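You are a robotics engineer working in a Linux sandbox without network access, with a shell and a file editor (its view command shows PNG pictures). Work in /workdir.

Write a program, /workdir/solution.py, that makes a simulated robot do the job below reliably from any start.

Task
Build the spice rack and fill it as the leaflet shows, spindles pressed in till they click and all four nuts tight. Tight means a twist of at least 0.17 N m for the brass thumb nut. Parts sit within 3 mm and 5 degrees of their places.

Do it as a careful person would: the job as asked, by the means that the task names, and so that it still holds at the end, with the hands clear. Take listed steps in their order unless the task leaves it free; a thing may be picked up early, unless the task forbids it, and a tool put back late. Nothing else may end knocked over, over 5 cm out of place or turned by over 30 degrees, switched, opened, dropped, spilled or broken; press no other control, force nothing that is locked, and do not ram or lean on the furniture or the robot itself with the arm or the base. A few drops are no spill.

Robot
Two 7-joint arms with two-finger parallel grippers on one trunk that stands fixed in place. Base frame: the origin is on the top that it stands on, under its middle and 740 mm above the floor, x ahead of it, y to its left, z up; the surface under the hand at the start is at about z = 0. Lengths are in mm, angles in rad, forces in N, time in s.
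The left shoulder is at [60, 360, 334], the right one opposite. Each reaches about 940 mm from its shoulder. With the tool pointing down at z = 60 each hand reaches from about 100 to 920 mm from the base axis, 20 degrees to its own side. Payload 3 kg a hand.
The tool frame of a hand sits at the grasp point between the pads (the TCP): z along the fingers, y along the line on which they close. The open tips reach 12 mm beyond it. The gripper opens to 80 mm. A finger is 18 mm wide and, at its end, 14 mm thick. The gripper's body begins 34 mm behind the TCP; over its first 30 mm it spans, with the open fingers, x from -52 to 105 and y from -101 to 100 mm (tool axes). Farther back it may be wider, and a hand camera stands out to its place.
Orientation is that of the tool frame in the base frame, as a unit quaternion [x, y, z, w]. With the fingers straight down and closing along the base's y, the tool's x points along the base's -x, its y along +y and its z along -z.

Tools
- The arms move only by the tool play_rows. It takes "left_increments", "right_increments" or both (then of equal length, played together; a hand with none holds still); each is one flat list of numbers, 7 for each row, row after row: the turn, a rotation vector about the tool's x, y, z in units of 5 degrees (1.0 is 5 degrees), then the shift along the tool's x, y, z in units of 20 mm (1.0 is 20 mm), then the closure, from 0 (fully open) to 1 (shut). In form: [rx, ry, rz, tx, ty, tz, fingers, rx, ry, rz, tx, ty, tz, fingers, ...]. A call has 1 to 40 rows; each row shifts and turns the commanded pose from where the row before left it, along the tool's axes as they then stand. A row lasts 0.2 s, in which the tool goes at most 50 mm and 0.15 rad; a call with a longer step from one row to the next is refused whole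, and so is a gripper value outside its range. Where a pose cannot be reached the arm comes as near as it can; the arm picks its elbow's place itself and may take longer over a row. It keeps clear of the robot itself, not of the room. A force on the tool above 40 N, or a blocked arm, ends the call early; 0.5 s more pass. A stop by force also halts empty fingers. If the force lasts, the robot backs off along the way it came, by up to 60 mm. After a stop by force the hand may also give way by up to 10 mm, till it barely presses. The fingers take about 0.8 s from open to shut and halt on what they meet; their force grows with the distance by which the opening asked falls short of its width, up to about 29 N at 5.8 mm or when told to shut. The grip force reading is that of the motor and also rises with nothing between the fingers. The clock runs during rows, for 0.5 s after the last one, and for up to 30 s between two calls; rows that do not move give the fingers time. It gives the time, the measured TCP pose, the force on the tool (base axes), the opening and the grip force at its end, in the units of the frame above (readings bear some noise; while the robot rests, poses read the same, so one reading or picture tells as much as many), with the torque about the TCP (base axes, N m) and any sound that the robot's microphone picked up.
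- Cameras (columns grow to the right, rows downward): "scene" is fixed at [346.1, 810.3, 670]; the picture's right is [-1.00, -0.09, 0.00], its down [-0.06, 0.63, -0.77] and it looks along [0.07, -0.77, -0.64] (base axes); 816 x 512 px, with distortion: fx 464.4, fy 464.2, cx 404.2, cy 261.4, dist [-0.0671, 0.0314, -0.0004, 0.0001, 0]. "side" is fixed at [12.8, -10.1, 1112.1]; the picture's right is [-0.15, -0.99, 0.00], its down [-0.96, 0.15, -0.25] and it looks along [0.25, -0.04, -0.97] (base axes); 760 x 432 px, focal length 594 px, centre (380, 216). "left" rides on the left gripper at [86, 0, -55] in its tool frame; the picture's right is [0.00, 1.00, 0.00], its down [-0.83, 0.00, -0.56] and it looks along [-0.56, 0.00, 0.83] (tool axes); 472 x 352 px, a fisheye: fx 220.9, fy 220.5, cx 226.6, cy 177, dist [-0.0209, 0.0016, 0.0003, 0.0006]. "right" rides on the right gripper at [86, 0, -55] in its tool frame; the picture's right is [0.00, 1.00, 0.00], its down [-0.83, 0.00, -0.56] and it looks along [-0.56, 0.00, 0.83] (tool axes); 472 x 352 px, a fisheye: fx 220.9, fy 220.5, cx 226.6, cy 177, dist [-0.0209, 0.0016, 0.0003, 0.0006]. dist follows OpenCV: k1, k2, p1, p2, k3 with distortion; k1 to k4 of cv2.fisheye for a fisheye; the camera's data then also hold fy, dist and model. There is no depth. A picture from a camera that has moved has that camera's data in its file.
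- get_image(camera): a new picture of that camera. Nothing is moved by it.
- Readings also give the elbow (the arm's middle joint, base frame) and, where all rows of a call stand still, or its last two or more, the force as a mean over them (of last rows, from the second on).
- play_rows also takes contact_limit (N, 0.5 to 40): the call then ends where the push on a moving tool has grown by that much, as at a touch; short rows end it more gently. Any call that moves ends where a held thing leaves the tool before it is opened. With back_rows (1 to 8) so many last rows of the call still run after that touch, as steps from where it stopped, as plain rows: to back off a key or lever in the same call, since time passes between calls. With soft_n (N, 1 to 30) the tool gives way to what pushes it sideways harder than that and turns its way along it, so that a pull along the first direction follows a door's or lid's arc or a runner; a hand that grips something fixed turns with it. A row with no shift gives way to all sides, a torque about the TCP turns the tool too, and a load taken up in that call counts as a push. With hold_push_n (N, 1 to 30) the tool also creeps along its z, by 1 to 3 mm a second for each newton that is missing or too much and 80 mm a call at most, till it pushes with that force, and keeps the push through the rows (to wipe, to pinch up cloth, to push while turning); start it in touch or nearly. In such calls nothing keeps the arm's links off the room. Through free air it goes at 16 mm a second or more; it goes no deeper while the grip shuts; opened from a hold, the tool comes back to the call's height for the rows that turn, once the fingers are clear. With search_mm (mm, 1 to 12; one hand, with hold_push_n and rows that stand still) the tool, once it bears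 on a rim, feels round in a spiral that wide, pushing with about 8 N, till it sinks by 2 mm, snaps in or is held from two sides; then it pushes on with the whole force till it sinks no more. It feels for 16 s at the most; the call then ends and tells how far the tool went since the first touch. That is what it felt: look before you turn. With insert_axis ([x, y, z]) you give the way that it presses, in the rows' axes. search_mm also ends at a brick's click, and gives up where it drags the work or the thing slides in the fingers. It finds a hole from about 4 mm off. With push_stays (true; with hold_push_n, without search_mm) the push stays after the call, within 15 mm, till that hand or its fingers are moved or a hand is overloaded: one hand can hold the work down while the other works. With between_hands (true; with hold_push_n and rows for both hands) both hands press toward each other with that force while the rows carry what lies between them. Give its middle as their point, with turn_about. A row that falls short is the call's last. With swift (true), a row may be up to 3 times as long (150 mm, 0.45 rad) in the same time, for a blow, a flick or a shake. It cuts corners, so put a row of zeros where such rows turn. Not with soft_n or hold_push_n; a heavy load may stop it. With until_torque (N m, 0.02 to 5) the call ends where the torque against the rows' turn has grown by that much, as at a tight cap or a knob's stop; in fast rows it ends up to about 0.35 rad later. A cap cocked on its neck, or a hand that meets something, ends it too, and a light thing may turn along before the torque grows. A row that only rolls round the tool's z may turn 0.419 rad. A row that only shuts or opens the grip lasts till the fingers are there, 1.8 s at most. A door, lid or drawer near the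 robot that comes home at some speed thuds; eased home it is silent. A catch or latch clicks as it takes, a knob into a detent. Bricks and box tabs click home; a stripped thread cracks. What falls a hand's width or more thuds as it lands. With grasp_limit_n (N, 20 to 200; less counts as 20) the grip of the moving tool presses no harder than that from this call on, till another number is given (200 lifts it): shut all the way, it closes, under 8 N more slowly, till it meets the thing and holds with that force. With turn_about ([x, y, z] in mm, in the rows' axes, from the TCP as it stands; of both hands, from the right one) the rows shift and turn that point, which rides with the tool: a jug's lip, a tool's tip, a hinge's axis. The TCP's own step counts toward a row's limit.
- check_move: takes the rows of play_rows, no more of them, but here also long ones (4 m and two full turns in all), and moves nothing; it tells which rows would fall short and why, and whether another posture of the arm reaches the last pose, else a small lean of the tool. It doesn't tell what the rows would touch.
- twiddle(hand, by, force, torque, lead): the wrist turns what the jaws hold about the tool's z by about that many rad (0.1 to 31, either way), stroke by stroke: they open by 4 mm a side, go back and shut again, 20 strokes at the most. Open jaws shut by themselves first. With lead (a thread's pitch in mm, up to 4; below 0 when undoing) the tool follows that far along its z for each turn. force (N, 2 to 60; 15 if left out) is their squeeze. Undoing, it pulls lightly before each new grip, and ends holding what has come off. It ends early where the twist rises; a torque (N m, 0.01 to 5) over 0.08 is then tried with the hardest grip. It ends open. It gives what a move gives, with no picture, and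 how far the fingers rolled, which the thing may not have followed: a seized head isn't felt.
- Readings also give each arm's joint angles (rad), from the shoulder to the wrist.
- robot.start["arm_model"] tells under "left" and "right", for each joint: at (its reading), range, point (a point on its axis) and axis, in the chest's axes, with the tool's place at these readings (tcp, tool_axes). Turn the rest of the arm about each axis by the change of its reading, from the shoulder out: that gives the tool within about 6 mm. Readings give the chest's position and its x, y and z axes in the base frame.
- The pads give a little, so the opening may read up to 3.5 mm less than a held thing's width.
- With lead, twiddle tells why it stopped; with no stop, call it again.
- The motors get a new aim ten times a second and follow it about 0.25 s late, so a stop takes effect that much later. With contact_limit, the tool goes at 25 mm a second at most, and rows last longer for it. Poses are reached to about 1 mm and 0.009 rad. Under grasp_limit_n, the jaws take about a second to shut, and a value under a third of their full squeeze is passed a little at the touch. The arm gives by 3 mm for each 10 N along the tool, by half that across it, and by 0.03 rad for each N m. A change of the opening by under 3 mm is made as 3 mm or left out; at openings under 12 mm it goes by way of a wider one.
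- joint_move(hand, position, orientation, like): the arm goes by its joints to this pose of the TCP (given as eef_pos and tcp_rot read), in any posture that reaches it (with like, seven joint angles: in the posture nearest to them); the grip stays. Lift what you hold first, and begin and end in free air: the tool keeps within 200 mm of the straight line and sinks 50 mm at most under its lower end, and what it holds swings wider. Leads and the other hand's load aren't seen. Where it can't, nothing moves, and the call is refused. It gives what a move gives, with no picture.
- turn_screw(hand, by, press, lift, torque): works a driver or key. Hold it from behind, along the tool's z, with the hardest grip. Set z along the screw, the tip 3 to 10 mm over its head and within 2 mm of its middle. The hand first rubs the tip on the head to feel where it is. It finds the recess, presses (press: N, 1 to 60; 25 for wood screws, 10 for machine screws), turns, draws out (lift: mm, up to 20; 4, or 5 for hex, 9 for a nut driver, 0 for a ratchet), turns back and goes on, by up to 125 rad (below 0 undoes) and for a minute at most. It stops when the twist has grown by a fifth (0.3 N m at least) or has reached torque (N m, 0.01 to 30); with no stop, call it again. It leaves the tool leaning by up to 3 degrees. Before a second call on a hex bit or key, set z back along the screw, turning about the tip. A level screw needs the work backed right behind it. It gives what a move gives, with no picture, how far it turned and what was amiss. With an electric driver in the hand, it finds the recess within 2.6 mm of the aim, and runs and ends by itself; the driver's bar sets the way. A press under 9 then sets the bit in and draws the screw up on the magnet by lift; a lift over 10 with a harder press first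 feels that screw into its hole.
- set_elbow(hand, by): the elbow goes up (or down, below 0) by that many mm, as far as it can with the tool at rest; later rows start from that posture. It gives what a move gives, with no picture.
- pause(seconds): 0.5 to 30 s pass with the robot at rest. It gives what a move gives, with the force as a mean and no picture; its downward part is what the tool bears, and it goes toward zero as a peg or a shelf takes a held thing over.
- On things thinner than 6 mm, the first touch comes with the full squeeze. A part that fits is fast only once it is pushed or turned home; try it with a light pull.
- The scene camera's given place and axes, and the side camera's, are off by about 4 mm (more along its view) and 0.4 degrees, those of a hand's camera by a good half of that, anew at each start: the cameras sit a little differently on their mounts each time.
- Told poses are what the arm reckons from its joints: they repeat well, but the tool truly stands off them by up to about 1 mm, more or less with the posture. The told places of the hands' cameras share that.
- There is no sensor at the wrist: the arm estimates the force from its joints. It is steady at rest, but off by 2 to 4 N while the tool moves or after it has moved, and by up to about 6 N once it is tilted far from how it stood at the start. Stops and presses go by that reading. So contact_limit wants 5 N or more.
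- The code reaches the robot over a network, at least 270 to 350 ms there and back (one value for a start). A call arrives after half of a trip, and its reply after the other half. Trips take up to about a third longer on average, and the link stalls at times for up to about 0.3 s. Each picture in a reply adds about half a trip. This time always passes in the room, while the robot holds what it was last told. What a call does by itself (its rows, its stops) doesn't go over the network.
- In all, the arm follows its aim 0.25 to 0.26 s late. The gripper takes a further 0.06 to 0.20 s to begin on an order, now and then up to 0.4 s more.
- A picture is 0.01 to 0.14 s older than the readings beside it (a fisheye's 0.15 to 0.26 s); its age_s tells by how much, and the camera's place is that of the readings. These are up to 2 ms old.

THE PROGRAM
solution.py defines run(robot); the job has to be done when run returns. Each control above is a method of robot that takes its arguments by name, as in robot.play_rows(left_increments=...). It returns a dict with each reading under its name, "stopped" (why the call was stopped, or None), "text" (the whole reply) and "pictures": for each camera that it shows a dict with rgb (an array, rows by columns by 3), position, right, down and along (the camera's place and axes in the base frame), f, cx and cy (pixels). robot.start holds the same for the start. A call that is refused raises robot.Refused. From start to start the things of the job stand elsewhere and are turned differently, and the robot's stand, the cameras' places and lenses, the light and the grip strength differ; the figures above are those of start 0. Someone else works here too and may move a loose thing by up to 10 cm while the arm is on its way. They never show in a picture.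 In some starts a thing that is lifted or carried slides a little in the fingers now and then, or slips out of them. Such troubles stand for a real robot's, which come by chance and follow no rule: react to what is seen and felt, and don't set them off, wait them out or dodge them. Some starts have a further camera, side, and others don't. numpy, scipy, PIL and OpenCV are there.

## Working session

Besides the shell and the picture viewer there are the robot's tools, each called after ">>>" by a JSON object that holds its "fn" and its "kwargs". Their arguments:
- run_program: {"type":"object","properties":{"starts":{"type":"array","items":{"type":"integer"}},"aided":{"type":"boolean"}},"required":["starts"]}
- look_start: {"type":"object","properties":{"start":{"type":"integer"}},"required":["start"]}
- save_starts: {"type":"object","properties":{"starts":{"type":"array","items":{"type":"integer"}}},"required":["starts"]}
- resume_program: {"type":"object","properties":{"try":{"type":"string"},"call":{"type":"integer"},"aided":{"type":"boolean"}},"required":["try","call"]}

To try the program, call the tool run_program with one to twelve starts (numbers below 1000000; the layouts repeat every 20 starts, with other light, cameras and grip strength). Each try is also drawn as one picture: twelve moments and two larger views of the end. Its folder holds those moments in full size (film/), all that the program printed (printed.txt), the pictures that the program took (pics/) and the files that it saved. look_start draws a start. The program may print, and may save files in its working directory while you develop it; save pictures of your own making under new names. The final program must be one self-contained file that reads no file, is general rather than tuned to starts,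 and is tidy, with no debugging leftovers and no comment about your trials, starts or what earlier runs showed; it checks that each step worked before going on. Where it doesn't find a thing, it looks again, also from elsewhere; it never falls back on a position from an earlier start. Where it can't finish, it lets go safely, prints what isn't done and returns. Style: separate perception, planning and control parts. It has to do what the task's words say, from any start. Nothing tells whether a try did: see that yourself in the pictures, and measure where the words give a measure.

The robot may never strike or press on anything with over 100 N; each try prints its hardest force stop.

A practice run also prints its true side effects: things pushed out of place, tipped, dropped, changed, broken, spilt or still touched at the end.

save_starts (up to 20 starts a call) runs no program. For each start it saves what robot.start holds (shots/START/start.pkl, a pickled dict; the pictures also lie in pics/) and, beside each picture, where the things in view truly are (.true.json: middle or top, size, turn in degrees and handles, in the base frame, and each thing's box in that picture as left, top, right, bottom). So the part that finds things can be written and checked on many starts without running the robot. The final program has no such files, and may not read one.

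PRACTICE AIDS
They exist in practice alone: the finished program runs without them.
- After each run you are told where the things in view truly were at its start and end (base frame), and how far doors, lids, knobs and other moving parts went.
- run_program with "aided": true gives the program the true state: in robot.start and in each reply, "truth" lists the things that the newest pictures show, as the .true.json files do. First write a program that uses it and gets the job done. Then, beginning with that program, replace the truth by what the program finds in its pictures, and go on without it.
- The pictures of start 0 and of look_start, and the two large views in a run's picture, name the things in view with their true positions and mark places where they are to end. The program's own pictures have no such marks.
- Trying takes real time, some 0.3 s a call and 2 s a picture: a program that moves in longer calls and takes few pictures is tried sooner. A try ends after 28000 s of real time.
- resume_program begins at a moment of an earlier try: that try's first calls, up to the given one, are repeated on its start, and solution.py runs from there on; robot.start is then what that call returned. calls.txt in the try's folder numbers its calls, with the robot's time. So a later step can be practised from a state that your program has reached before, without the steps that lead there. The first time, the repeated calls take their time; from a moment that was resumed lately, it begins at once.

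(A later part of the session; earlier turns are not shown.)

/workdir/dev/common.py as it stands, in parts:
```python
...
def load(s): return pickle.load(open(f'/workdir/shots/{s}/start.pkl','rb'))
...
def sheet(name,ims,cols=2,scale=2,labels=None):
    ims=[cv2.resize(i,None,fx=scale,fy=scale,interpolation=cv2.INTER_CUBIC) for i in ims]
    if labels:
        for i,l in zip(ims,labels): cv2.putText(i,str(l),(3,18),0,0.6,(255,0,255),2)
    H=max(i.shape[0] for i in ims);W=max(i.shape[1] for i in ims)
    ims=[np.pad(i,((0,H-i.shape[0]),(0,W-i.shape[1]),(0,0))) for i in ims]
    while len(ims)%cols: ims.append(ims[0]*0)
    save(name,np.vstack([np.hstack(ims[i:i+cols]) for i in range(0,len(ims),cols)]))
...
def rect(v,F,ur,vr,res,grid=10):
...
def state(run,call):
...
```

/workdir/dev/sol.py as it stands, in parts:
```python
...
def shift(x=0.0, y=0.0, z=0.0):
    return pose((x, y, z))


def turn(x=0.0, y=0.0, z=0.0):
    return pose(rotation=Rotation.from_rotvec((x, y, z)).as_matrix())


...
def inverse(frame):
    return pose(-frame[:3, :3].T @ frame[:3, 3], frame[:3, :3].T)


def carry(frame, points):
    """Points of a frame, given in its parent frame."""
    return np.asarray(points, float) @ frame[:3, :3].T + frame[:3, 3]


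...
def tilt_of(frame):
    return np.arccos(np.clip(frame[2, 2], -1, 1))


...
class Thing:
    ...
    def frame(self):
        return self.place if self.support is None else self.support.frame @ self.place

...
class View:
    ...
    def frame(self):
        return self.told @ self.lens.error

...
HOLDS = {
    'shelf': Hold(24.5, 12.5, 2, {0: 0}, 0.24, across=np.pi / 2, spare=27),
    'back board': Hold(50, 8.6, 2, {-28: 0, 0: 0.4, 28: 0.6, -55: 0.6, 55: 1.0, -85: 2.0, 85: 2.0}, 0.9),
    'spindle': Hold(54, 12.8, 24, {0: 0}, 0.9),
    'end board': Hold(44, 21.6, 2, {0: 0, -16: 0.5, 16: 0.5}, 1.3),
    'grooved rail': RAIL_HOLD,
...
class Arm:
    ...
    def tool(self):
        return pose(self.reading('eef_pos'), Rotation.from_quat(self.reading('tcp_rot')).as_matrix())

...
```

```bash
cd /workdir; cat src/g_control.py src/h_job.py
```

```text
# ======================================================================================================
# Control
# ======================================================================================================

class Setback(Exception):
    """A step did not work; it may be tried again after a new look."""


class Arm:
    """One arm: its readings, its moves and its camera."""

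    def __init__(self, robot, name, readings):
        self.robot, self.name, self.readings = robot, name, readings
        model = robot.start['arm_model'][name]
        self.chain = Chain(model, np.array(robot.start['chest position'], float))
        self.lens = Lens(robot.start['pictures'][name], self.tool)
        self.aim = self.tool
        self.closure = 0.0
        self.other, self.load, self.sounds = None, None, []

    def reading(self, name):
        return np.array(self.readings[f'{self.name}_{name}'], float)

    @property
    def tool(self):
        return pose(self.reading('eef_pos'), Rotation.from_quat(self.reading('tcp_rot')).as_matrix())

    @property
    def posture(self):
        return self.reading('joint angles')

    @property
    def opening(self):
        return float(self.reading('opening'))

    def hand(self):
        """The hand and what it holds, as spheres in the tool frame."""
        return np.concatenate([hand_spheres(self.opening)] + [solid.spheres() for solid in self.held()])

    def held(self):
        return self.load.solids() if self.load else []

    def body(self):
        return self.chain.filled(self.posture, self.hand())

    def call(self, control, **arguments):
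        try:
            reply = getattr(self.robot, control)(**arguments)
        except self.robot.Refused as refusal:
            raise Setback(f'{control} was refused: {refusal}')
        self.readings.update(reply)
        self.sounds.append(str(reply.get('heard') or ''))
        return reply

    def play(self, poses, **options):
        """Leads the tool through the poses, one row each."""
        poses = list(poses)
        while True:
            rows = []
            for goal in poses[:40]:
                step = inverse(self.aim) @ goal
                rows += [*rotation_vector(step[:3, :3]) / np.radians(5), *step[:3, 3] / 20, self.closure]
                self.aim = goal
            reply = self.call('play_rows', **{f'{self.name}_increments': [float(v) for v in rows]}, **options)
            distance, angle = apart(self.aim, self.tool)
            if reply['stopped'] or distance > 12 or angle > 0.1:
                self.aim = self.tool
                return reply
            poses = poses[40:]
            if not poses:
                return reply

    def line(self, goal, step=30.0, **options):
        """Moves the tool straight to a pose, by at most `step` in each row."""
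        start = self.aim
        spin = rotation_vector(start[:3, :3].T @ goal[:3, :3])
        count = int(max(apart(start, goal)[0] / step, np.linalg.norm(spin) / 0.12)) + 1
        shares = np.arange(1, count + 1) / count
        return self.play([pose(start[:3, 3] + s * (goal[:3, 3] - start[:3, 3]), (start @ turn(*s * spin))[:3, :3])
                          for s in shares], **options)

    def follow(self, postures):
        """Goes by the joints through the postures, in legs that keep the tool near their chords."""
        for goal in postures:
            start = self.posture
            path = self.chain.forward(np.linspace(start, goal, 9))[:, :3, 3]
            bow = np.linalg.norm(path - np.linspace(path[0], path[-1], 9), axis=1).max()
            legs = int(max(np.sqrt(bow / 45), np.abs(goal - start)[:6].max() / 1.6)) + 1
            for posture in np.linspace(start, goal, legs + 1)[1:]:
                tool = self.chain.forward(posture)[0]
                try:
                    reply = self.call('joint_move', hand=self.name, position=tool[:3, 3].tolist(), like=posture.tolist(),
                                      orientation=Rotation.from_matrix(tool[:3, :3]).as_quat().tolist())
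                    self.aim = tool
                except Setback:
                    way = self.chain.forward(np.linspace(self.posture, posture, 60))
                    pace = max(apart(*pair)[0] / 35 + apart(*pair)[1] / 0.12 for pair in zip(way, way[1:]))
                    reply = self.play(way[::-max(int(1 / max(pace, 0.01)), 1)][::-1])
                if reply['stopped'] or apart(tool, self.tool)[0] > 8:
                    self.aim = self.tool
                    raise Setback(f'the {self.name} arm was stopped on its way: {reply["stopped"]}')

    def open_to(self, width):
        self.closure = float(np.clip(1 - width / 80, 0, 1))
        return self.play([self.aim])

    def look(self):
        picture = self.call('get_image', camera=self.name)['pictures'][self.name]
        own = self.body()[:(self.chain.links <= 3).sum()]
        return View(picture, self.lens, self.tool, self.opening, np.concatenate([own, self.other.body()]), self.held())

    def downward(self):
        """The way down in the axes of the commanded pose."""
        return (-self.aim[2, :3]).tolist()

    def feel_in(self, push, radius):
        """Feels round in a spiral for the hole that the held thing rests beside."""
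        reply = self.play([self.aim] * 2, hold_push_n=push, search_mm=radius, insert_axis=self.downward())
        self.aim = self.tool
        return reply

    def twiddle(self, by, torque, **options):
        """Turns what stands between the jaws, and tells whether the twist rose to the torque."""
        reply = self.call('twiddle', hand=self.name, by=by, torque=torque, **options)
        self.aim, self.closure = self.tool, 1 - self.opening / 80
        if reply['stopped'] and 'twist' not in reply['stopped']:
            raise Setback(f'the turning was stopped: {reply["stopped"]}')
        return bool(reply['stopped']), abs(float(reply.get('fingers rolled') or 0))


# ======================================================================================================
# The job
# ======================================================================================================

ATTEMPTS = 7
IN_HAND = (5, 0.5, 5, 0.5, 8, 0.5)
RUN_DOWN_TORQUE, FINAL_TORQUE = 0.12, 0.25


class Changed(Setback):
    """The table is not as the plan took it to be."""


class Blocked(Setback):
    """The load cannot be set down where it was meant to go."""


class Job:
    """Carries out the leaflet's steps and checks each of them."""

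    def __init__(self, robot):
        readings = dict(robot.start)
        self.arms = left, right = [Arm(robot, name, readings) for name in ('left', 'right')]
        left.other, right.other = right, left
        self.bench = Bench(POLE + left.chain.stand + right.chain.stand)
        self.planner, self.navigator = Planner(self.arms, self.bench), Navigator(self.bench)
        self.seats, self.filled = seats_of(COLOURS), {}

    # Getting about and looking

    def go(self, arm, posture):
        if np.abs(arm.posture - posture).max() > 0.01:
            route = self.navigator.route(arm, posture)
            if route is None:
                raise Setback(f'the {arm.name} arm finds no way')
            arm.follow(route)

    def make_way(self, arm, postures):
        for rest in self.navigator.ways_aside(arm, postures, arm.hand()):
            route = self.navigator.route(arm.other, rest)
            if route is not None:
                return arm.other.follow(route)

    def view_from(self, arm, posture):
        """The view from a posture, in a list that is empty if the arm cannot get there."""
        route = None if posture is None else self.navigator.route(arm, posture)
        if route is None:
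            return []
        arm.follow(route)
        return [arm.look()]

    def look_round(self, arm, stop, target):
        """Looks at a point from the side, and then from above the stop, where the arm stays."""
        views = self.view_from(arm, self.navigator.side_view(arm, stop.postures[0], target))
        self.go(arm, stop.postures[0])
        return views + [arm.look()]

    def survey(self):
        """Looks over the table from above, and from further places as long as something is missing."""
        views = []
        for spots in LOOKOUTS:
            for arm in self.arms:
                side = np.sign(arm.chain.shoulder[1])
                self.make_way(arm, [resting_postures(arm.chain)[5]])
                for x, y in spots:
                    views += self.view_from(arm, self.navigator.lookout(arm, x, side * y))
            self.bench.take_stock(views)
            if not self.bench.missing():
                return views
        raise Setback('not found: ' + ', '.join(thing.kind for thing in self.bench.missing()))

    def get_bearings(self):
        """Finds everything, and learns from the shelf how each hand's camera truly sits."""
        bench = self.bench
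        for arm in self.arms:
            arm.line(raised(arm.tool, max(LOOKOUT_HEIGHT - arm.tool[2, 3], 0)), 45)
        views = self.survey()
        close = []
        for arm in self.arms[::-1]:
            postures = self.navigator.round_of(arm, bench.shelf.frame)
            if len(postures):
                self.make_way(arm, postures)
                own = [view for posture in postures for view in self.view_from(arm, posture)]
                self.relocate(own, bench.shelf)
                fit = bench.fit(bench.shelf, bench.shelf.frame, own, (10, 6, 3, 2, 2), calibrate=len(own) > 2)
                note(f'calibrated {arm.name} {np.round(fit.values[6:], 1)} {fit.share:.2f}', 2)
                bench.shelf.place = fit.frame
                close += own
        for thing in bench.loose() + [bench.holder]:
            fit = bench.fit(thing, thing.frame, views, (3, 2))
            if fit.share > 0.5:
                thing.place = fit.frame
        bench.tell_apart(close or views, views)
        self.seats = seats_of(bench.jar_order)

    def relocate(self, views, target):
        """Brings the bench up to date from the views; the target has to be among what is found."""
        before = {thing: thing.place for thing in self.bench.things if thing.support is None}
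        self.bench.follow_up(views, target)
        if self.bench.missing():
            raise Changed(f'the {self.bench.missing()[0].kind} is not where it was')
        return [thing for thing, place in before.items() if np.linalg.norm(place[:3, 3] - thing.place[:3, 3]) > 12
                or apart(place, thing.place)[1] > 0.12 and not thing.shape[0].is_round]

    # Taking up and setting down

    def take(self, transfer):
        arm, thing, hold = transfer.arm, transfer.thing, HOLDS[transfer.thing.kind]
        self.make_way(arm, [*transfer.start.postures, *transfer.end.postures])
        if abs(arm.opening - hold.wide) > 3:
            arm.open_to(hold.wide)
        variant = inverse(thing.frame) @ transfer.start.frame
        views = self.look_round(arm, transfer.start, (transfer.start.frame @ transfer.grasp)[:3, 3])
        moved = self.relocate(views, thing.root)
        if moved:
            raise Changed(f'the {moved[0].kind} has been moved')
        self.bench.examine(thing, views)
        tool = thing.frame @ variant @ transfer.grasp
        arm.line(raised(tool, 26))
        reply = arm.line(tool, 10, contact_limit=12)
        if reply['stopped'] and apart(tool, arm.tool)[0] > 3:
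            raise Setback(f'the fingers met something above the {thing.kind}')
        arm.open_to(0)
        miss = inverse(arm.tool) @ tool
        note(f'  grip {arm.opening:.1f} miss {np.round(miss[:3, 3], 1)}', 3)
        if abs(arm.opening - hold.width) > 3:
            raise Setback(f'the jaws did not close on the {thing.kind}')
        self.bench.things.remove(thing)
        thing.place = shift(miss[0, 3], 0, miss[2, 3]) @ turn(y=rotation_vector(miss[:3, :3])[1]) @ inverse(transfer.grasp)
        thing.support, arm.load = None, thing
        lift = np.subtract(*arm.chain.forward(transfer.start.postures)[:, 2, 3])
        arm.line(raised(arm.aim, 20), 6)
        arm.line(raised(arm.aim, lift - 20), 20)
        self.check_grip(arm)

    def check_grip(self, arm):
        """Gives up a load that has left the jaws."""
        if arm.load and arm.opening < HOLDS[arm.load.kind].width - 5:
            thing, arm.load = arm.load, None
            thing.place, thing.missing = on_table(*(arm.tool @ thing.place)[:2, 3]), True
            self.bench.things.append(thing)
            raise Setback(f'the {thing.kind} slipped out of the jaws')

    def measure_load(self, arm, views):
        """Sees how the held part truly sits in the jaws."""
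        thing = arm.load
        others = self.bench.fixed + self.bench.solids()
        still = Fit(thing.shape, thing.place, views, others, np.full(6, 0.02), (2,), np.eye(4), True)
        fit = Fit(thing.shape, thing.place, views, others, IN_HAND, (14, 8, 4, 2, 2), np.eye(4), True)
        note(f'  load {np.round(fit.values[[0, 1, 2, 4]], 1)} doubt {np.round(fit.doubt[[0, 2, 4]], 1)} {still.share:.2f}>{fit.share:.2f} n{fit.count}', 3)
        if fit.share > still.share + 0.12 and np.linalg.norm(fit.values[[0, 2, 4]]) > 2.5:
            thing.place = fit.frame
            for view in views:
                view.load = arm.held()

    def bring(self, arm, goal, seat=None):
        """Carries the load over its goal and measures there; gives the pose that the part is to take."""
        thing, bench = arm.load, self.bench
        grasp = inverse(thing.place)[None]
        stop = self.planner.stops(arm, thing, goal, grasp, HOLDS[thing.kind].loose, seat, near=arm.posture)[0]
        if not np.isfinite(stop.cost):
            raise Blocked(f'the {thing.kind} cannot be set down as it is held')
        self.make_way(arm, stop.postures)
        variant = inverse(bench.shelf.frame) @ stop.frame if seat else None
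        views = self.look_round(arm, stop, raised(stop.frame, seat.entry if seat else 0)[:3, 3])
        self.check_grip(arm)
        self.measure_load(arm, views)
        moved = self.relocate(views, bench.shelf if seat else None)
        if moved:
            raise Changed(f'the {moved[0].kind} has been moved')
        return (bench.shelf.frame @ variant if seat else stop.frame), stop

    def lower(self, arm, frame, entry):
        """Lets the load down till it bears on something; gives how far above the frame it stands then."""
        tool = frame @ inverse(arm.load.place)
        arm.line(raised(tool, entry + 14))
        arm.line(raised(tool, -4), 5, contact_limit=8)
        self.check_grip(arm)
        note(f'  down {np.round((inverse(frame) @ arm.tool @ arm.load.place)[:3, 3], 1)}', 3)
        return self.height(arm, frame)

    @staticmethod
    def height(arm, frame):
        return (arm.tool @ arm.load.place)[2, 3] - frame[2, 3]

    def let_go(self, arm, frame, support=None):
        thing, arm.load = arm.load, None
        thing.place, thing.support = frame if support is None else inverse(support.frame) @ frame, support
        self.bench.things.append(thing)
        arm.aim = raised(arm.tool, 0.5)
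        arm.open_to(HOLDS[thing.kind].loose)
        return thing

    def rise(self, arm, stop):
        arm.line(raised(arm.aim, max(arm.chain.forward(stop.postures[0])[0, 2, 3] - arm.aim[2, 3], 20)), 20)

    def put_by(self, arm, spot):
        """Sets the load down on the table."""
        frame, stop = self.bring(arm, spot)
        if self.lower(arm, frame, 0) > 6:
            self.rise(arm, stop)
            raise Blocked('the spot on the table is not free')
        self.let_go(arm, frame)
        self.rise(arm, stop)

    # Building

    def insert(self, arm, seat):
        """Puts the load into its seat and makes it fast there."""
        frame, stop = self.bring(arm, self.bench.shelf.frame @ seat.place, seat)
        arm.sounds.clear()
        height = self.lower(arm, frame, seat.entry)
        if height > seat.resting + 2.6:
            arm.feel_in(10, 4)
            if self.height(arm, frame) > seat.resting + 2.6:
                arm.line(raised(arm.aim, -self.height(arm, frame) - 3), 4, contact_limit=8)
            self.check_grip(arm)
            height = self.height(arm, frame)
            note(f'  felt {np.round((inverse(frame) @ arm.tool @ arm.load.place)[:3, 3], 1)}', 2)
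        if not -3.5 < height - seat.resting < 2.6 and not (seat.kind == 'spindle' and -3.5 < height < 6):
            self.rise(arm, stop)
            raise Setback(f'the {seat.kind} did not go in')
        if seat.kind == 'spindle':
            self.click_home(arm, frame, stop)
        thing = self.let_go(arm, self.bench.shelf.frame @ seat.place, self.bench.shelf)
        thing.fitted = True
        self.filled[seat] = thing
        if seat.kind == 'nut':
            self.tighten(arm)
        self.rise(arm, stop)

    def click_home(self, arm, frame, stop):
        for force in (25, 34):
            if not any('snap' in sound or 'click' in sound for sound in arm.sounds):
                arm.line(raised(arm.aim, -self.height(arm, frame) - 12), 2, contact_limit=force)
                note(f'  pushed {self.height(arm, frame):.1f}', 3)
        if not any('snap' in sound or 'click' in sound for sound in arm.sounds):
            self.rise(arm, stop)
            raise Setback('the spindle did not click')

    def tighten(self, arm):
        """Runs down the nut between the jaws and tightens it."""
        middle, rolled = arm.tool[:3, 3], 0.0
        for _ in range(6):
            firm, angle = arm.twiddle(16.0, RUN_DOWN_TORQUE, lead=1.0)
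            rolled += angle
            note(f'  nut {rolled:.1f} {np.round(arm.tool[:3, 3] - middle, 1)}', 3)
            if firm:
                break
            arm.line(shift(*np.clip(middle - arm.tool[:3, 3], -3, 3)[:2]) @ arm.aim)
        if not any(arm.twiddle(1.5, FINAL_TORQUE)[0] for _ in range(2)):
            raise Setback('the nut did not come tight')

    def carry_out(self, transfer):
        note(f'{transfer.thing.kind} by {transfer.arm.name} cost {transfer.cost:.1f} tilt {tilt_of(DOWN @ transfer.grasp):.1f} x {transfer.grasp[0, 3]:.0f}' + ('' if transfer.seat else f' to {np.round(transfer.end.frame[:2, 3])}'), 2)
        self.take(transfer)
        if transfer.seat:
            self.insert(transfer.arm, transfer.seat)
        else:
            self.put_by(transfer.arm, transfer.end.frame)

    def unload(self, arm):
        """Puts the load down on any free spot."""
        for spot in self.planner.free_spots(arm.load, 8):
            try:
                return self.put_by(arm, spot)
            except Blocked:
                continue
        raise Setback(f'there is no place for the {arm.load.kind}')

    def persist(self, step):
        """Repeats a step, getting clear and looking anew after each setback, till it says that it is done."""
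        setbacks = 0
        for _ in range(3 * ATTEMPTS):
            try:
                if step():
                    return
            except Setback as setback:
                note(f'SETBACK {setback}', 1)
                setbacks += 0.4 if isinstance(setback, Changed) else 1
                if setbacks >= ATTEMPTS:
                    raise
                self.get_clear()
        raise Setback('too many moves were needed')

    def get_clear(self):
        for arm in self.arms:
            try:
                self.check_grip(arm)
            except Setback as setback:
                note(f'SETBACK {setback}', 1)
            if not arm.load and arm.closure > 0.95:
                arm.open_to(max(arm.opening + 14, 30))
            hand = arm.hand()
            lowest = (carry(arm.tool, hand[:, :3])[:, 2] - hand[:, 3]).min()
            if lowest < CEILING - 15:
                arm.aim = arm.tool
                arm.line(raised(arm.aim, CEILING - lowest), 15)

    def holder_of_load(self):
        return next((arm for arm in self.arms if arm.load), None)

    def make_room(self):
        """Moves the shelf if the hands cannot work on it, and parts that the rack would shut in."""
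        if self.holder_of_load():
            self.unload(self.holder_of_load())
        if self.bench.missing():
            self.survey()
        transfer = not self.resited and self.planner.better_site(self.seats)
        self.resited = not transfer
        transfer = transfer or self.planner.hemmed_in(self.seats)
        if transfer:
            self.carry_out(transfer)
            self.resited = True
        return not transfer

    def fill(self, seat):
        arm = self.holder_of_load()
        if self.bench.missing():
            self.survey()
        if arm and arm.load.kind == seat.kind:
            try:
                self.insert(arm, seat)
            except Blocked:
                self.unload(arm)
        elif arm:
            self.unload(arm)
        elif seat not in self.filled:
            transfer = self.planner.next_transfer(seat)
            if transfer is None:
                raise Setback(f'no hand gets the {seat.kind} to its place')
            self.carry_out(transfer)
        return seat in self.filled

    def rest(self):
        for arm in self.arms:
            self.go(arm, resting_postures(arm.chain)[0])

    def work(self):
        self.resited = False
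        self.persist(lambda: self.get_bearings() or True)
        self.persist(self.make_room)
        for seat in self.seats:
            self.persist(lambda: self.fill(seat))


def run(robot):
    job = Job(robot)
    try:
        job.work()
    except Setback as setback:
        print(f'Stopped, because {setback}.')
    undone = [seat.kind for seat in job.seats if seat not in job.filled]
    print('Not done: ' + ', '.join(undone) if undone else 'The rack is built and filled.')
    job.get_clear()
    job.rest()
```

```bash
cd /workdir; cat dev/common.py dev/devlog.py dev/build.sh; ls runs; ls runs/019_start25
```

```text
import pickle, json, glob, numpy as np, cv2
from PIL import Image
def load(s): return pickle.load(open(f'/workdir/shots/{s}/start.pkl','rb'))
def truth(s):
    T={}
    for f in glob.glob(f'/workdir/shots/{s}/pics/*.true.json'):
        for t in json.load(open(f))['things']:
            T[(t['name'],tuple(t['centre']))]=t
    return sorted(T.values(),key=lambda t:t['name'])
def save(name,img,scale=1):
    if scale!=1: img=cv2.resize(img,None,fx=scale,fy=scale,interpolation=cv2.INTER_CUBIC)
    Image.fromarray(np.ascontiguousarray(img).astype(np.uint8)).save('/workdir/dev/'+name)
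import os
def pic(run,n):
    f=sorted(glob.glob(f'/workdir/runs/{run}*/pics/{n:03d}_*.png'))[0] if isinstance(n,int) else glob.glob(f'/workdir/runs/{run}*/pics/{n}.png')[0]
    d=json.load(open(f[:-4]+'.json')); d={k:(np.array(v) if isinstance(v,list) else v) for k,v in d.items()}
    d['rgb']=np.array(Image.open(f).convert('RGB')); return d
def sheet(name,ims,cols=2,scale=2,labels=None):
    ims=[cv2.resize(i,None,fx=scale,fy=scale,interpolation=cv2.INTER_CUBIC) for i in ims]
    if labels:
        for i,l in zip(ims,labels): cv2.putText(i,str(l),(3,18),0,0.6,(255,0,255),2)
    H=max(i.shape[0] for i in ims);W=max(i.shape[1] for i in ims)
    ims=[np.pad(i,((0,H-i.shape[0]),(0,W-i.shape[1]),(0,0))) for i in ims]
    while len(ims)%cols: ims.append(ims[0]*0)
    save(name,np.vstack([np.hstack(ims[i:i+cols]) for i in range(0,len(ims),cols)]))
def project(c,P):
    P=np.asarray(P,float)-c['position']
    x,y,z=P@c['right'],P@c['down'],P@c['along']
    if c.get('model')=='fisheye':
        r=np.hypot(x,y)+1e-12; th=np.arctan2(r,z); k=c['dist']; t2=th*th
        s=th*(1+t2*(k[0]+t2*(k[1]+t2*(k[2]+t2*k[3]))))/r
        a,b=x*s,y*s
    else:
        a,b=x/z,y/z
        if 'dist' in c:
            k1,k2,p1,p2,k3=c['dist']; r2=a*a+b*b; m=1+r2*(k1+r2*(k2+r2*k3))
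            a,b=a*m+2*p1*a*b+p2*(r2+2*a*a), b*m+p1*(r2+2*b*b)+2*p2*a*b
    return np.stack([c['cx']+c['f']*a,c['cy']+c.get('fy',c['f'])*b],-1)
def plane(c,o,u,v,ur,vr,res):
    U,V=np.meshgrid(np.arange(ur[0],ur[1],res),np.arange(vr[1],vr[0],-res))
    P=np.array(o)+U[...,None]*np.array(u)+V[...,None]*np.array(v)
    q=project(c,P).astype(np.float32)
    return cv2.remap(c['rgb'],q[...,0],q[...,1],cv2.INTER_CUBIC)
def top(c,x,y,yaw,z,ur,vr,res,grid=10):
    a=np.radians(yaw); im=plane(c,[x,y,z],[np.cos(a),np.sin(a),0],[-np.sin(a),np.cos(a),0],ur,vr,res)
    if grid:
      for u in range(int(np.ceil(ur[0]/grid))*grid,ur[1],grid):
        for v in range(int(np.ceil(vr[0]/grid))*grid,vr[1],grid):
            cv2.circle(im,(int(round((u-ur[0])/res)),int(round((vr[1]-v)/res))),2 if u==0 or v==0 else 1,(0,0,255),-1)
    return im
from scipy.optimize import least_squares
def tri(obs):
    r=least_squares(lambda P:np.concatenate([project(c,P)-np.array(u) for c,u in obs]),[300,0,50.])
    return np.round(r.x,1),np.round(np.abs(r.fun).max(),1)
def onz(c,u,z):
    r=least_squares(lambda P:project(c,[P[0],P[1],z])-np.array(u),c['position'][:2]+c['along'][:2]*100); return np.round(r.x,1)
def stream(f):
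    out=[]; f=open(f,'rb')
    while True:
        try: out.append(pickle.load(f))
        except Exception: return out
def log(run):
    if os.path.exists(f'/workdir/runs/{run}/log.stream'): o=stream(f'/workdir/runs/{run}/log.stream'); return o[0],o[1:]
    return pickle.load(open((glob.glob(f'/workdir/runs/{run}/log.pkl') or glob.glob(f'/workdir/runs/{run}*/log.pkl'))[0],'rb'))
def pics(run):
    return [list(r['pictures'].values())[0] for n,k,r in log(run)[1] if n=='get_image']
def views(run):
    import sol
    st,items=log(run); rd=dict(st)
    class R: start=st
    A={h:sol.Arm(R,h,rd) for h in('left','right')}; V=[]; A['left'].other=A['right']; A['right'].other=A['left']
    for i,(n,k,r) in enumerate(items):
        if isinstance(r,str): continue
        rd.update(r)
        if n=='get_image' and k['camera'] in A:
            a=A[k['camera']]; v=sol.View(r['pictures'][a.name],a.lens,a.tool,a.opening,np.concatenate([a.body()[:(a.chain.links<=3).sum()],a.other.body()])); v.name=a.name; v.call=i+1; v.truth=r.get('truth'); V.append(v)
    return V,A,st
def draw(v,solids,others=(),scale=2,reach=3):
    import sol
    im=cv2.resize(v.rgb,None,fx=scale,fy=scale,interpolation=cv2.INTER_CUBIC)
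    e=sol.Edges(v,list(solids),list(others)+v.hand(loaded=False),reach,{})
    m=e.misses(np.eye(4),None)
    for p,f,d in zip(v.pixels(e.points),e.found,m):
        cv2.circle(im,tuple(np.round((p+.5)*scale-.5).astype(int).tolist()),1,(0,255,0) if f and abs(d)<1.2 else (255,0,0) if f else (0,0,255),-1)
    return im
def rect(v,F,ur,vr,res,grid=10):
    "picture on the plane xy of frame F"
    import sol
    U,W=np.meshgrid(np.arange(ur[0],ur[1],res),np.arange(vr[1],vr[0],-res))
    q=v.pixels(sol.carry(F,np.stack([U,W,0*U],-1))).astype(np.float32)
    im=cv2.remap(v.rgb,q[...,0],q[...,1],cv2.INTER_CUBIC)
    for u in range(int(np.ceil(ur[0]/grid))*grid,int(ur[1]),grid):
        for w in range(int(np.ceil(vr[0]/grid))*grid,int(vr[1]),grid):
            cv2.circle(im,(int(round((u-ur[0])/res)),int(round((vr[1]-w)/res))),2 if u==0 or w==0 else 1,(0,0,255),-1)
    return im
def fitdims(make,p0,views,others=(),rounds=4,reach=(6,3,2,2)):
    "make(p)->solids; fits p by edges"
    import sol
    p=np.array(p0,float)
    for r in reach:
        S=make(p); E=[]
        for v in views:
            for i,s in enumerate(S):
                if s.colour is None: continue
                rest=[sol.Solid(x.frame,x.half,x.is_round,None) if j!=i else x for j,x in enumerate(S)]
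                e=sol.Edges(v,rest,list(others)+v.hand(),r,{}); E.append((i,e,s.local(e.points)/s.half))
        def res(q):
            S=make(q)
            return np.concatenate([(e.places-(e.normals*e.view.pixels(sol.carry(S[i].frame,l*S[i].half))).sum(1))[e.found] for i,e,l in E]+[(q-p0)*.02])
        o=least_squares(res,p,loss='cauchy',f_scale=r/4); p=o.x
    return np.round(p,2),round(float(np.median(np.abs(o.fun))),2)
def calibrated(run,S0,last=27):
    import sol
    V,A,st=views(run)
    for h in A:
        vs=[v for v in V if v.name==h and v.call<last and v.eye[2]<300]
        A[h].shelf=sol.Fit(sol.SHAPES['shelf'],S0,vs,[],sol.STANDING,(10,6,3,2,2),calibrate=True).frame
    return {v.call:v for v in V},A
NAMES={'rack shelf board':'shelf','gallery spindle':'spindle','brass thumb nut':'nut','paprika jar':'red jar','turmeric jar':'yellow jar','oregano jar':'green jar','pepper jar':'black jar'}
def true_things(s):
    import sol
    out=[]
    for t in truth(s%20):
        k=NAMES.get(t['name'],t['name'])
        out.append(sol.Thing(k,sol.on_table(*t['centre'][:2],np.radians(t['yaw']+(90 if k=='end board' else 0)),t['foot_top_z'][0])))
        if k=='back board': out.append(sol.Thing('holder',out[-1].frame@sol.shift(z=-16)))
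    return out
def state(run,call):
    "bench and views as they were at a follow_up/take_stock after the call"
    import sol
    V,A,st=views(run); rec=[r for r in stream(f'/workdir/runs/{run}/states.stream') if r[0]==call][-1]
    B=sol.Bench(sol.POLE+A['left'].chain.stand+A['right'].chain.stand); B.things=[]
    for k,p,s,m,f in rec[4]:
        t={'leaflet':B.leaflet,'shelf':B.shelf,'holder':B.holder}.get(k) or sol.Thing(k); t.place,t.missing,t.fitted=p,m,f
        t.support={'shelf':B.shelf,'holder':B.holder}.get(s); B.things.append(t)
    vs=[v for v in V if v.call<=call][-rec[2]:]
    for v,(e,l) in zip(vs,rec[5]): v.lens.error=e; v.load=[sol.Solid(*x) for x in l]
    return B,vs,(B.things[rec[3]] if rec[3] is not None else None),A
def crop(v,p,size,im=None,scale=1):
    u=(v.pixels(np.array(p,float))+.5)*scale-.5; return cv2.getRectSubPix(v.rgb if im is None else im,(size*scale,size*scale),tuple(map(float,u)))
def wire(v,solids,scale=3,im=None,col=(0,255,0)):
    import sol
    if im is None: im=cv2.resize(v.rgb,None,fx=scale,fy=scale,interpolation=cv2.INTER_CUBIC)
    for s in solids:
        P,_=sol.rim_of(s,v.eye,1.2)
        for p in v.pixels(P): cv2.circle(im,tuple(np.round((p+.5)*scale-.5).astype(int).tolist()),0,col,-1)
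    return im


class _Log:
    def __init__(s, robot):
        import time, pickle, glob
        s._r = robot; s.start = robot.start; s.Refused = robot.Refused; s.items = []; s.t0 = time.time(); s.n = 0; s.old = []; s.lines = []
        replay = globals().get('REPLAY')
        if replay:
            s.start, items = pickle.load(open(glob.glob(f'/workdir/runs/{replay[0]}/log.pkl')[0], 'rb')); s.old = items[:replay[1]]
        s.quiet = bool(s.old); s.out = open('notes.txt', 'w'); s.keep = open('log.stream', 'wb'); pickle.dump(s.start, s.keep)
    def __getattr__(s, name):
        import pickle
        def f(**k):
            s.n += 1
            try: r = getattr(s._r, name)(**k)
            except s._r.Refused as e:
                pickle.dump((name, k, str(e)), s.keep); note(f'REFUSED {name} {str(e)[:150]}', 3); raise
            pickle.dump((name, k, r if name == 'get_image' else {a: b for a, b in r.items() if a != 'pictures'}), s.keep); s.keep.flush()
            s.time = r.get('time')
            extra = [l for l in r['text'].split('\n') if l and not l.startswith(('time', 'left_', 'right_', 'chest', 'left joints', 'right joints', 'taken', 'truth', 'stops so far'))]
            if r.get('stopped') and r['stopped'] not in ' '.join(extra): extra.append('stopped: ' + r['stopped'])
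            extra = [e for e in extra if 'by as much as was asked' not in e]
            if extra: note(f'    {name}: ' + ' | '.join(extra).replace('the twist at the wrist rose to the torque asked for','torque').replace('the commanded pose now lies on the row\'s line, as far along as the tool got','')[:400], 3)
            return r
        return f


_run = run
def run(robot):
    import time, pickle
    global note
    log = _Log(robot); log.time = 0
    def note(text, level=1):
        log.out.write(f'[{log.n} {log.time or 0:.0f}s] {text}\n'); log.out.flush()
        if level <= LEVEL: print(f'[{log.n}] {text}'[:110])
    states = open('states.stream', 'wb'); follow = Bench.follow_up; stock = Bench.take_stock
    def keep(self, tag, views, target=None):
        pickle.dump((log.n, tag, len(views), self.things.index(target) if target else None, [(t.kind, t.place, t.support and t.support.kind, t.missing, t.fitted) for t in self.things],
                     [(v.lens.error, [(s.frame, s.half, s.is_round, s.colour) for s in v.load]) for v in views]), states); states.flush()
    def follow_up(self, views, target): keep(self, 'follow', views, target); return follow(self, views, target)
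    def take_stock(self, views): stock(self, views); keep(self, 'stock', views)
    Bench.follow_up, Bench.take_stock = follow_up, take_stock
    try: _run(log)
    except Exception:
        import traceback; print(traceback.format_exc()[-700:]); note(traceback.format_exc(), 3)
    print('calls %d sim %.0f real %.0f cpu %.0f' % (log.n, log.time or 0, time.time() - log.t0, time.process_time()))
#!/bin/bash
# usage: build.sh [tail files in dev/...]   (no args = final file)
cd /workdir; cat src/*.py > dev/sol.py; cp dev/sol.py solution.py
for f in "$@"; do cat dev/$f.py >> solution.py; done
python3 -m py_compile solution.py
002_start0
003_start0
004_start0
005_start0
006_start1
006_start10
006_start11
006_start12
006_start2
006_start3
006_start4
006_start5
006_start6
006_start7
006_start8
006_start9
007_start5
008_start5
009_start5
010_start5
011_start5
012_start5
013_start5
014_start5
015_start5
016_start5
017_start5
018_start5
019_start25
calls.txt
film
film.png
log.stream
notes.txt
pics
printed.txt
solution.py
states.stream
```

```bash
cd /workdir; cut -c1-220 runs/019_start25/notes.txt | head -230
```

```text
[26 0s] leaflet 0.85 ('red', 'yellow', 'green', 'black')
[26 0s]   spot red jar 0.80 0.66 [ 436. -295.]
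[26 0s]   spot yellow jar 0.90 0.79 [451.  83.]
[26 0s]   spot green jar 0.67 0.45 [ 196. -396.]
[26 0s]   spot black jar 0.70 0.55 [479. -94.]
[26 0s]   spot shelf 0.83 0.62 [ 307. -177.]
[26 0s]   spot shelf 0.69 0.59 [ 307. -179.]
[26 0s]   spot holder 0.71 0.70 [ 367. -501.]
[26 0s]   spot holder 0.58 0.58 [ 361. -503.]
[26 0s]   spot grooved rail 0.79 0.50 [461. 218.]
[26 0s]   spot grooved rail 0.69 0.43 [482. 214.]
[26 0s]   spot grooved rail 0.68 0.41 [438. 223.]
[26 0s]   spot bored rail 0.66 0.54 [164. 198.]
[26 0s]   spot bored rail 0.59 0.54 [177. 198.]
[26 0s]   spot bored rail 0.55 0.48 [144. 198.]
[26 0s]   spot end board 0.82 0.92 [ 212. -660.]
[26 0s]   spot end board 0.61 0.46 [223.  65.]
[26 0s]   spot nut 0.56 0.61 [364.  42.]
[26 0s]   spot nut 0.54 0.61 [ 430. -166.]
[26 0s]   spot nut 0.47 0.49 [324.  96.]
[26 0s]   spot nut 0.54 0.61 [ 430. -166.]
[26 0s]   spot nut 0.47 0.49 [324.  96.]
[26 0s]   spot nut 0.47 0.49 [324.  96.]
[62 0s] SETBACK not found: nut
[90 0s]   spot nut 0.36 0.68 [ 60. 114.]
[99 0s]   spot shelf 0.85 0.36 [ 305. -177.] d [-1.8 -0.6]
[99 0s]   spot shelf 0.72 0.23 [ 304. -150.] d [-2.3 26.3]
[99 0s]   spot shelf 0.71 0.23 [ 305. -198.] d [ -1.5 -21.4]
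[99 0s] calibrated right [ 0.8 -1.7 -4.8  0.4  0.2  0.1 -0.1] 0.92
[111 0s]   spot shelf 0.84 0.49 [ 302. -177.] d [-1.5 -1.6]
[111 0s]   spot shelf 0.70 0.49 [ 302. -177.] d [-1.5 -1.7]
[111 0s]   spot shelf 0.70 0.48 [ 302. -172.] d [-1.7  3. ]
[111 0s] calibrated left [ 1.6  2.1  1.3 -0.3 -0.1 -0.1 -0.1] 0.94
[111 0s] groove 0.72 holes [0.02 0.5 ]
[111 0s] hardship 0.6
[111 0s] back board by right cost 2.1 tilt 0.2 x 28
[120 0s]   spot holder 0.89 0.97 [ 364. -498.] d [0.2 1.2]
[120 0s]   board [ 0.   0.1 -0. ] 1.00
[123 247s]   grip 8.6 miss [-0.3  0.1  0. ]
[131 0s]   load [-0.5  0.6  1.5  0.9] doubt [4.9 2.9 2.6] 0.00>1.00 n50
[131 0s]   spot shelf 0.81 0.99 [ 304. -175.] d [-0.3 -0.9]
[131 0s]   spot shelf 0.69 0.58 [ 304. -160.] d [-0.6 14.7]
[131 0s]   spot shelf 0.68 1.00 [ 304. -176.] d [-0.3 -1.1]
[133 265s]   down [ 0.5 -0.2  3.6]
[134 282s]     play_rows: the right tool went since the first touch: [1.0, 0.7, -0.5]
[134 282s]   felt [ 0.9 -1.6 -0.7]
[136 286s] spindle by right cost 1.0 tilt 0.2 x 0
[141 0s]   spot holder 0.64 0.83 [ 351. -452.] d [-13.  46.]
[141 0s]   spot holder 0.63 1.00 [ 363. -499.] d [-0.4 -0.3]
[144 300s]   grip 12.6 miss [0.6 0.  0.4]
[152 0s]   load [-1.9  0.1 -0.   0.5] doubt [3.1 1.9 2.7] 0.74>0.90 n40
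[152 0s]   spot shelf 0.95 0.92 [ 305. -174.] d [1.1 1.3]
[152 0s]   spot shelf 0.88 0.59 [ 305. -190.] d [  1.5 -14.8]
[152 0s]   spot shelf 0.86 0.91 [ 305. -174.] d [1.1 1.3]
[154 318s]     play_rows: heard: snap
[154 318s]   down [ 0.  -0.4  0. ]
[156 322s] spindle by right cost 1.1 tilt 0.2 x 0
[161 0s]   spot holder 0.60 0.78 [ 351. -453.] d [-12.4  45.8]
[161 0s]   spot holder 0.59 0.99 [ 364. -499.] d [ 0.2 -0.6]
[164 336s]   grip 12.6 miss [-0.3 -0.1 -0.1]
[172 0s]   load [-1.9  0.1  0.6  0.1] doubt [3.1 1.9 2.7] 0.88>0.95 n39
[172 0s]   spot shelf 0.96 0.88 [ 305. -174.] d [0.2 0. ]
[172 0s]   spot shelf 0.88 0.52 [ 305. -189.] d [  0.5 -14.8]
[172 0s]   spot shelf 0.87 0.88 [ 305. -174.] d [0.2 0.1]
[174 354s]     play_rows: heard: snap
[174 354s]   down [0.2 0.4 0. ]
[176 357s] spindle by left cost 1.4 tilt 0.5 x 0
[186 0s]   spot holder 0.55 0.60 [ 352. -453.] d [-11.3  46.5]
[186 0s]   spot holder 0.55 0.79 [ 365. -499.] d [1.2 0.1]
[189 384s]   grip 12.4 miss [-0.3 -0.4  0.4]
[197 0s]   load [ -2.5   0.2  10.  -11.1] doubt [2.2 1.4 4. ] 0.41>0.85 n55
[197 0s]   spot shelf 0.84 0.68 [ 307. -174.] d [1.6 0.5]
[197 0s]   spot shelf 0.77 0.27 [ 306. -157.] d [ 1.  16.7]
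[197 0s]   spot shelf 0.75 0.68 [ 307. -174.] d [1.6 0.5]
[199 402s]   down [-0.7  0.   1.2]
[200 405s]   pushed 1.1
[201 407s]   pushed 0.9
[202 409s] SETBACK the spindle did not click
[209 0s]   load [-2.5 -0.1  3.  -7.3] doubt [2.6 1.4 3.7] 0.62>0.91 n65
[209 0s]   spot shelf 0.87 0.67 [ 307. -174.] d [-0. -0.]
[209 0s]   spot shelf 0.80 0.68 [ 307. -174.] d [-0.1 -0. ]
[209 0s]   spot shelf 0.79 0.31 [ 306. -157.] d [-0.9 16.5]
[211 425s]   down [-0.6 -0.  -1.1]
[212 427s]   pushed -1.2
[213 429s]     play_rows: stopped in row 6 (left hand): the force on the tool passed its limit at 44 N (the readings are from after the stop); the commanded pose is now the measured one
[213 429s]   pushed -1.7
[214 431s] SETBACK the spindle did not click
[220 0s]   load [-1.8 -0.   2.5 -7.9] doubt [2.8 1.5 3.6] 0.61>0.87 n63
[220 0s]   spot shelf 0.89 0.64 [ 307. -173.] d [0.2 0.2]
[220 0s]   spot shelf 0.84 0.64 [ 307. -173.] d [0.2 0.2]
[220 0s]   spot shelf 0.80 0.35 [ 305. -156.] d [-1.4 17.6]
[222 446s]   down [-0.1  0.1 -3.2]
[223 448s]   pushed -3.5
[224 449s]   pushed -4.4
[225 451s] SETBACK the spindle did not click
[232 0s]   load [-1.3  0.2 -2.4 -4. ] doubt [3.2 3.3 5.3] 0.70>0.91 n54
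[232 0s]   spot shelf 0.89 0.66 [ 306. -173.] d [-0.5 -0. ]
[232 0s]   spot shelf 0.85 0.67 [ 306. -173.] d [-0.5  0. ]
[232 0s]   spot shelf 0.80 0.38 [ 305. -156.] d [-2.  17.3]
[234 467s]   down [ 0.1  0.2 -1.6]
[235 469s]   pushed -1.9
[236 471s]   pushed -5.0
[237 473s] SETBACK the spindle did not click
[243 0s]   load [-2.1  0.1 -3.  -6.1] doubt [3.3 3.2 5.4] 0.55>0.98 n45
[243 0s]   spot shelf 0.90 0.65 [ 306. -173.] d [-0.6  0.5]
[243 0s]   spot shelf 0.84 0.65 [ 306. -173.] d [-0.5  0.5]
[243 0s]   spot shelf 0.80 0.36 [ 304. -156.] d [-2.1 17.9]
[245 488s]   down [ 0.3  0.  -1.7]
[246 490s]   pushed -1.9
[247 492s]   pushed -4.9
[248 494s] SETBACK the spindle did not click
[254 0s]   load [-1.9  0.  -4.  -4.1] doubt [3.6 3.2 6.3] 0.60>0.95 n37
[254 0s]   spot shelf 0.91 0.68 [ 304. -173.] d [-1.6  0.2]
[254 0s]   spot shelf 0.84 0.38 [ 303. -156.] d [-3.  17.4]
[254 0s]   spot shelf 0.83 0.68 [ 304. -173.] d [-1.7  0.1]
[256 509s]   down [ 0.  -0.3 -0.3]
[257 511s]   pushed -0.9
[258 513s]   pushed -4.1
[259 515s] SETBACK the spindle did not click
[266 0s]   load [-3.5  0.  -3.4 -5.4] doubt [3.9 3.8 6.6] 0.00>0.92 n13
[266 0s]   spot shelf 0.94 0.65 [ 306. -172.] d [1.6 0.9]
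[266 0s]   spot shelf 0.85 0.30 [ 304. -154.] d [-0.3 18.8]
[266 0s]   spot shelf 0.82 0.29 [ 305. -188.] d [  1.  -14.9]
[268 532s]   down [ 0.  -0.2  0.3]
[269 534s]   pushed -0.6
[270 536s]   pushed -4.1
[271 538s] SETBACK the spindle did not click
```

```bash
cd /workdir/dev; cat > q1.py <<'E'
from common import *
import sol
ims=[]
for call in (152,172,197):
    B,vs,t,A=state('019_start25',call)
    for v in vs:
        s=v.load[1]  # tenon
        F=v.tool@s.frame@sol.shift(z=-5)
        if call==197:
            g=[g for g in sol.HOLDS['spindle'].grasps]
            cand=[v.tool@sol.inverse(x) for x in g]
            F=min(cand,key=lambda c:sol.tilt_of(c))
        eye=sol.carry(sol.inverse(F),v.eye); a=np.arctan2(eye[1],eye[0])
        P=F@sol.turn(z=a+np.pi/2)@sol.turn(x=np.pi/2)
        ims.append(rect(v,P,(-16,16),(-10,78),0.15))
sheet('o.png',ims,cols=6,scale=1)
E
python3 q1.py
```

```text
(no output)
```

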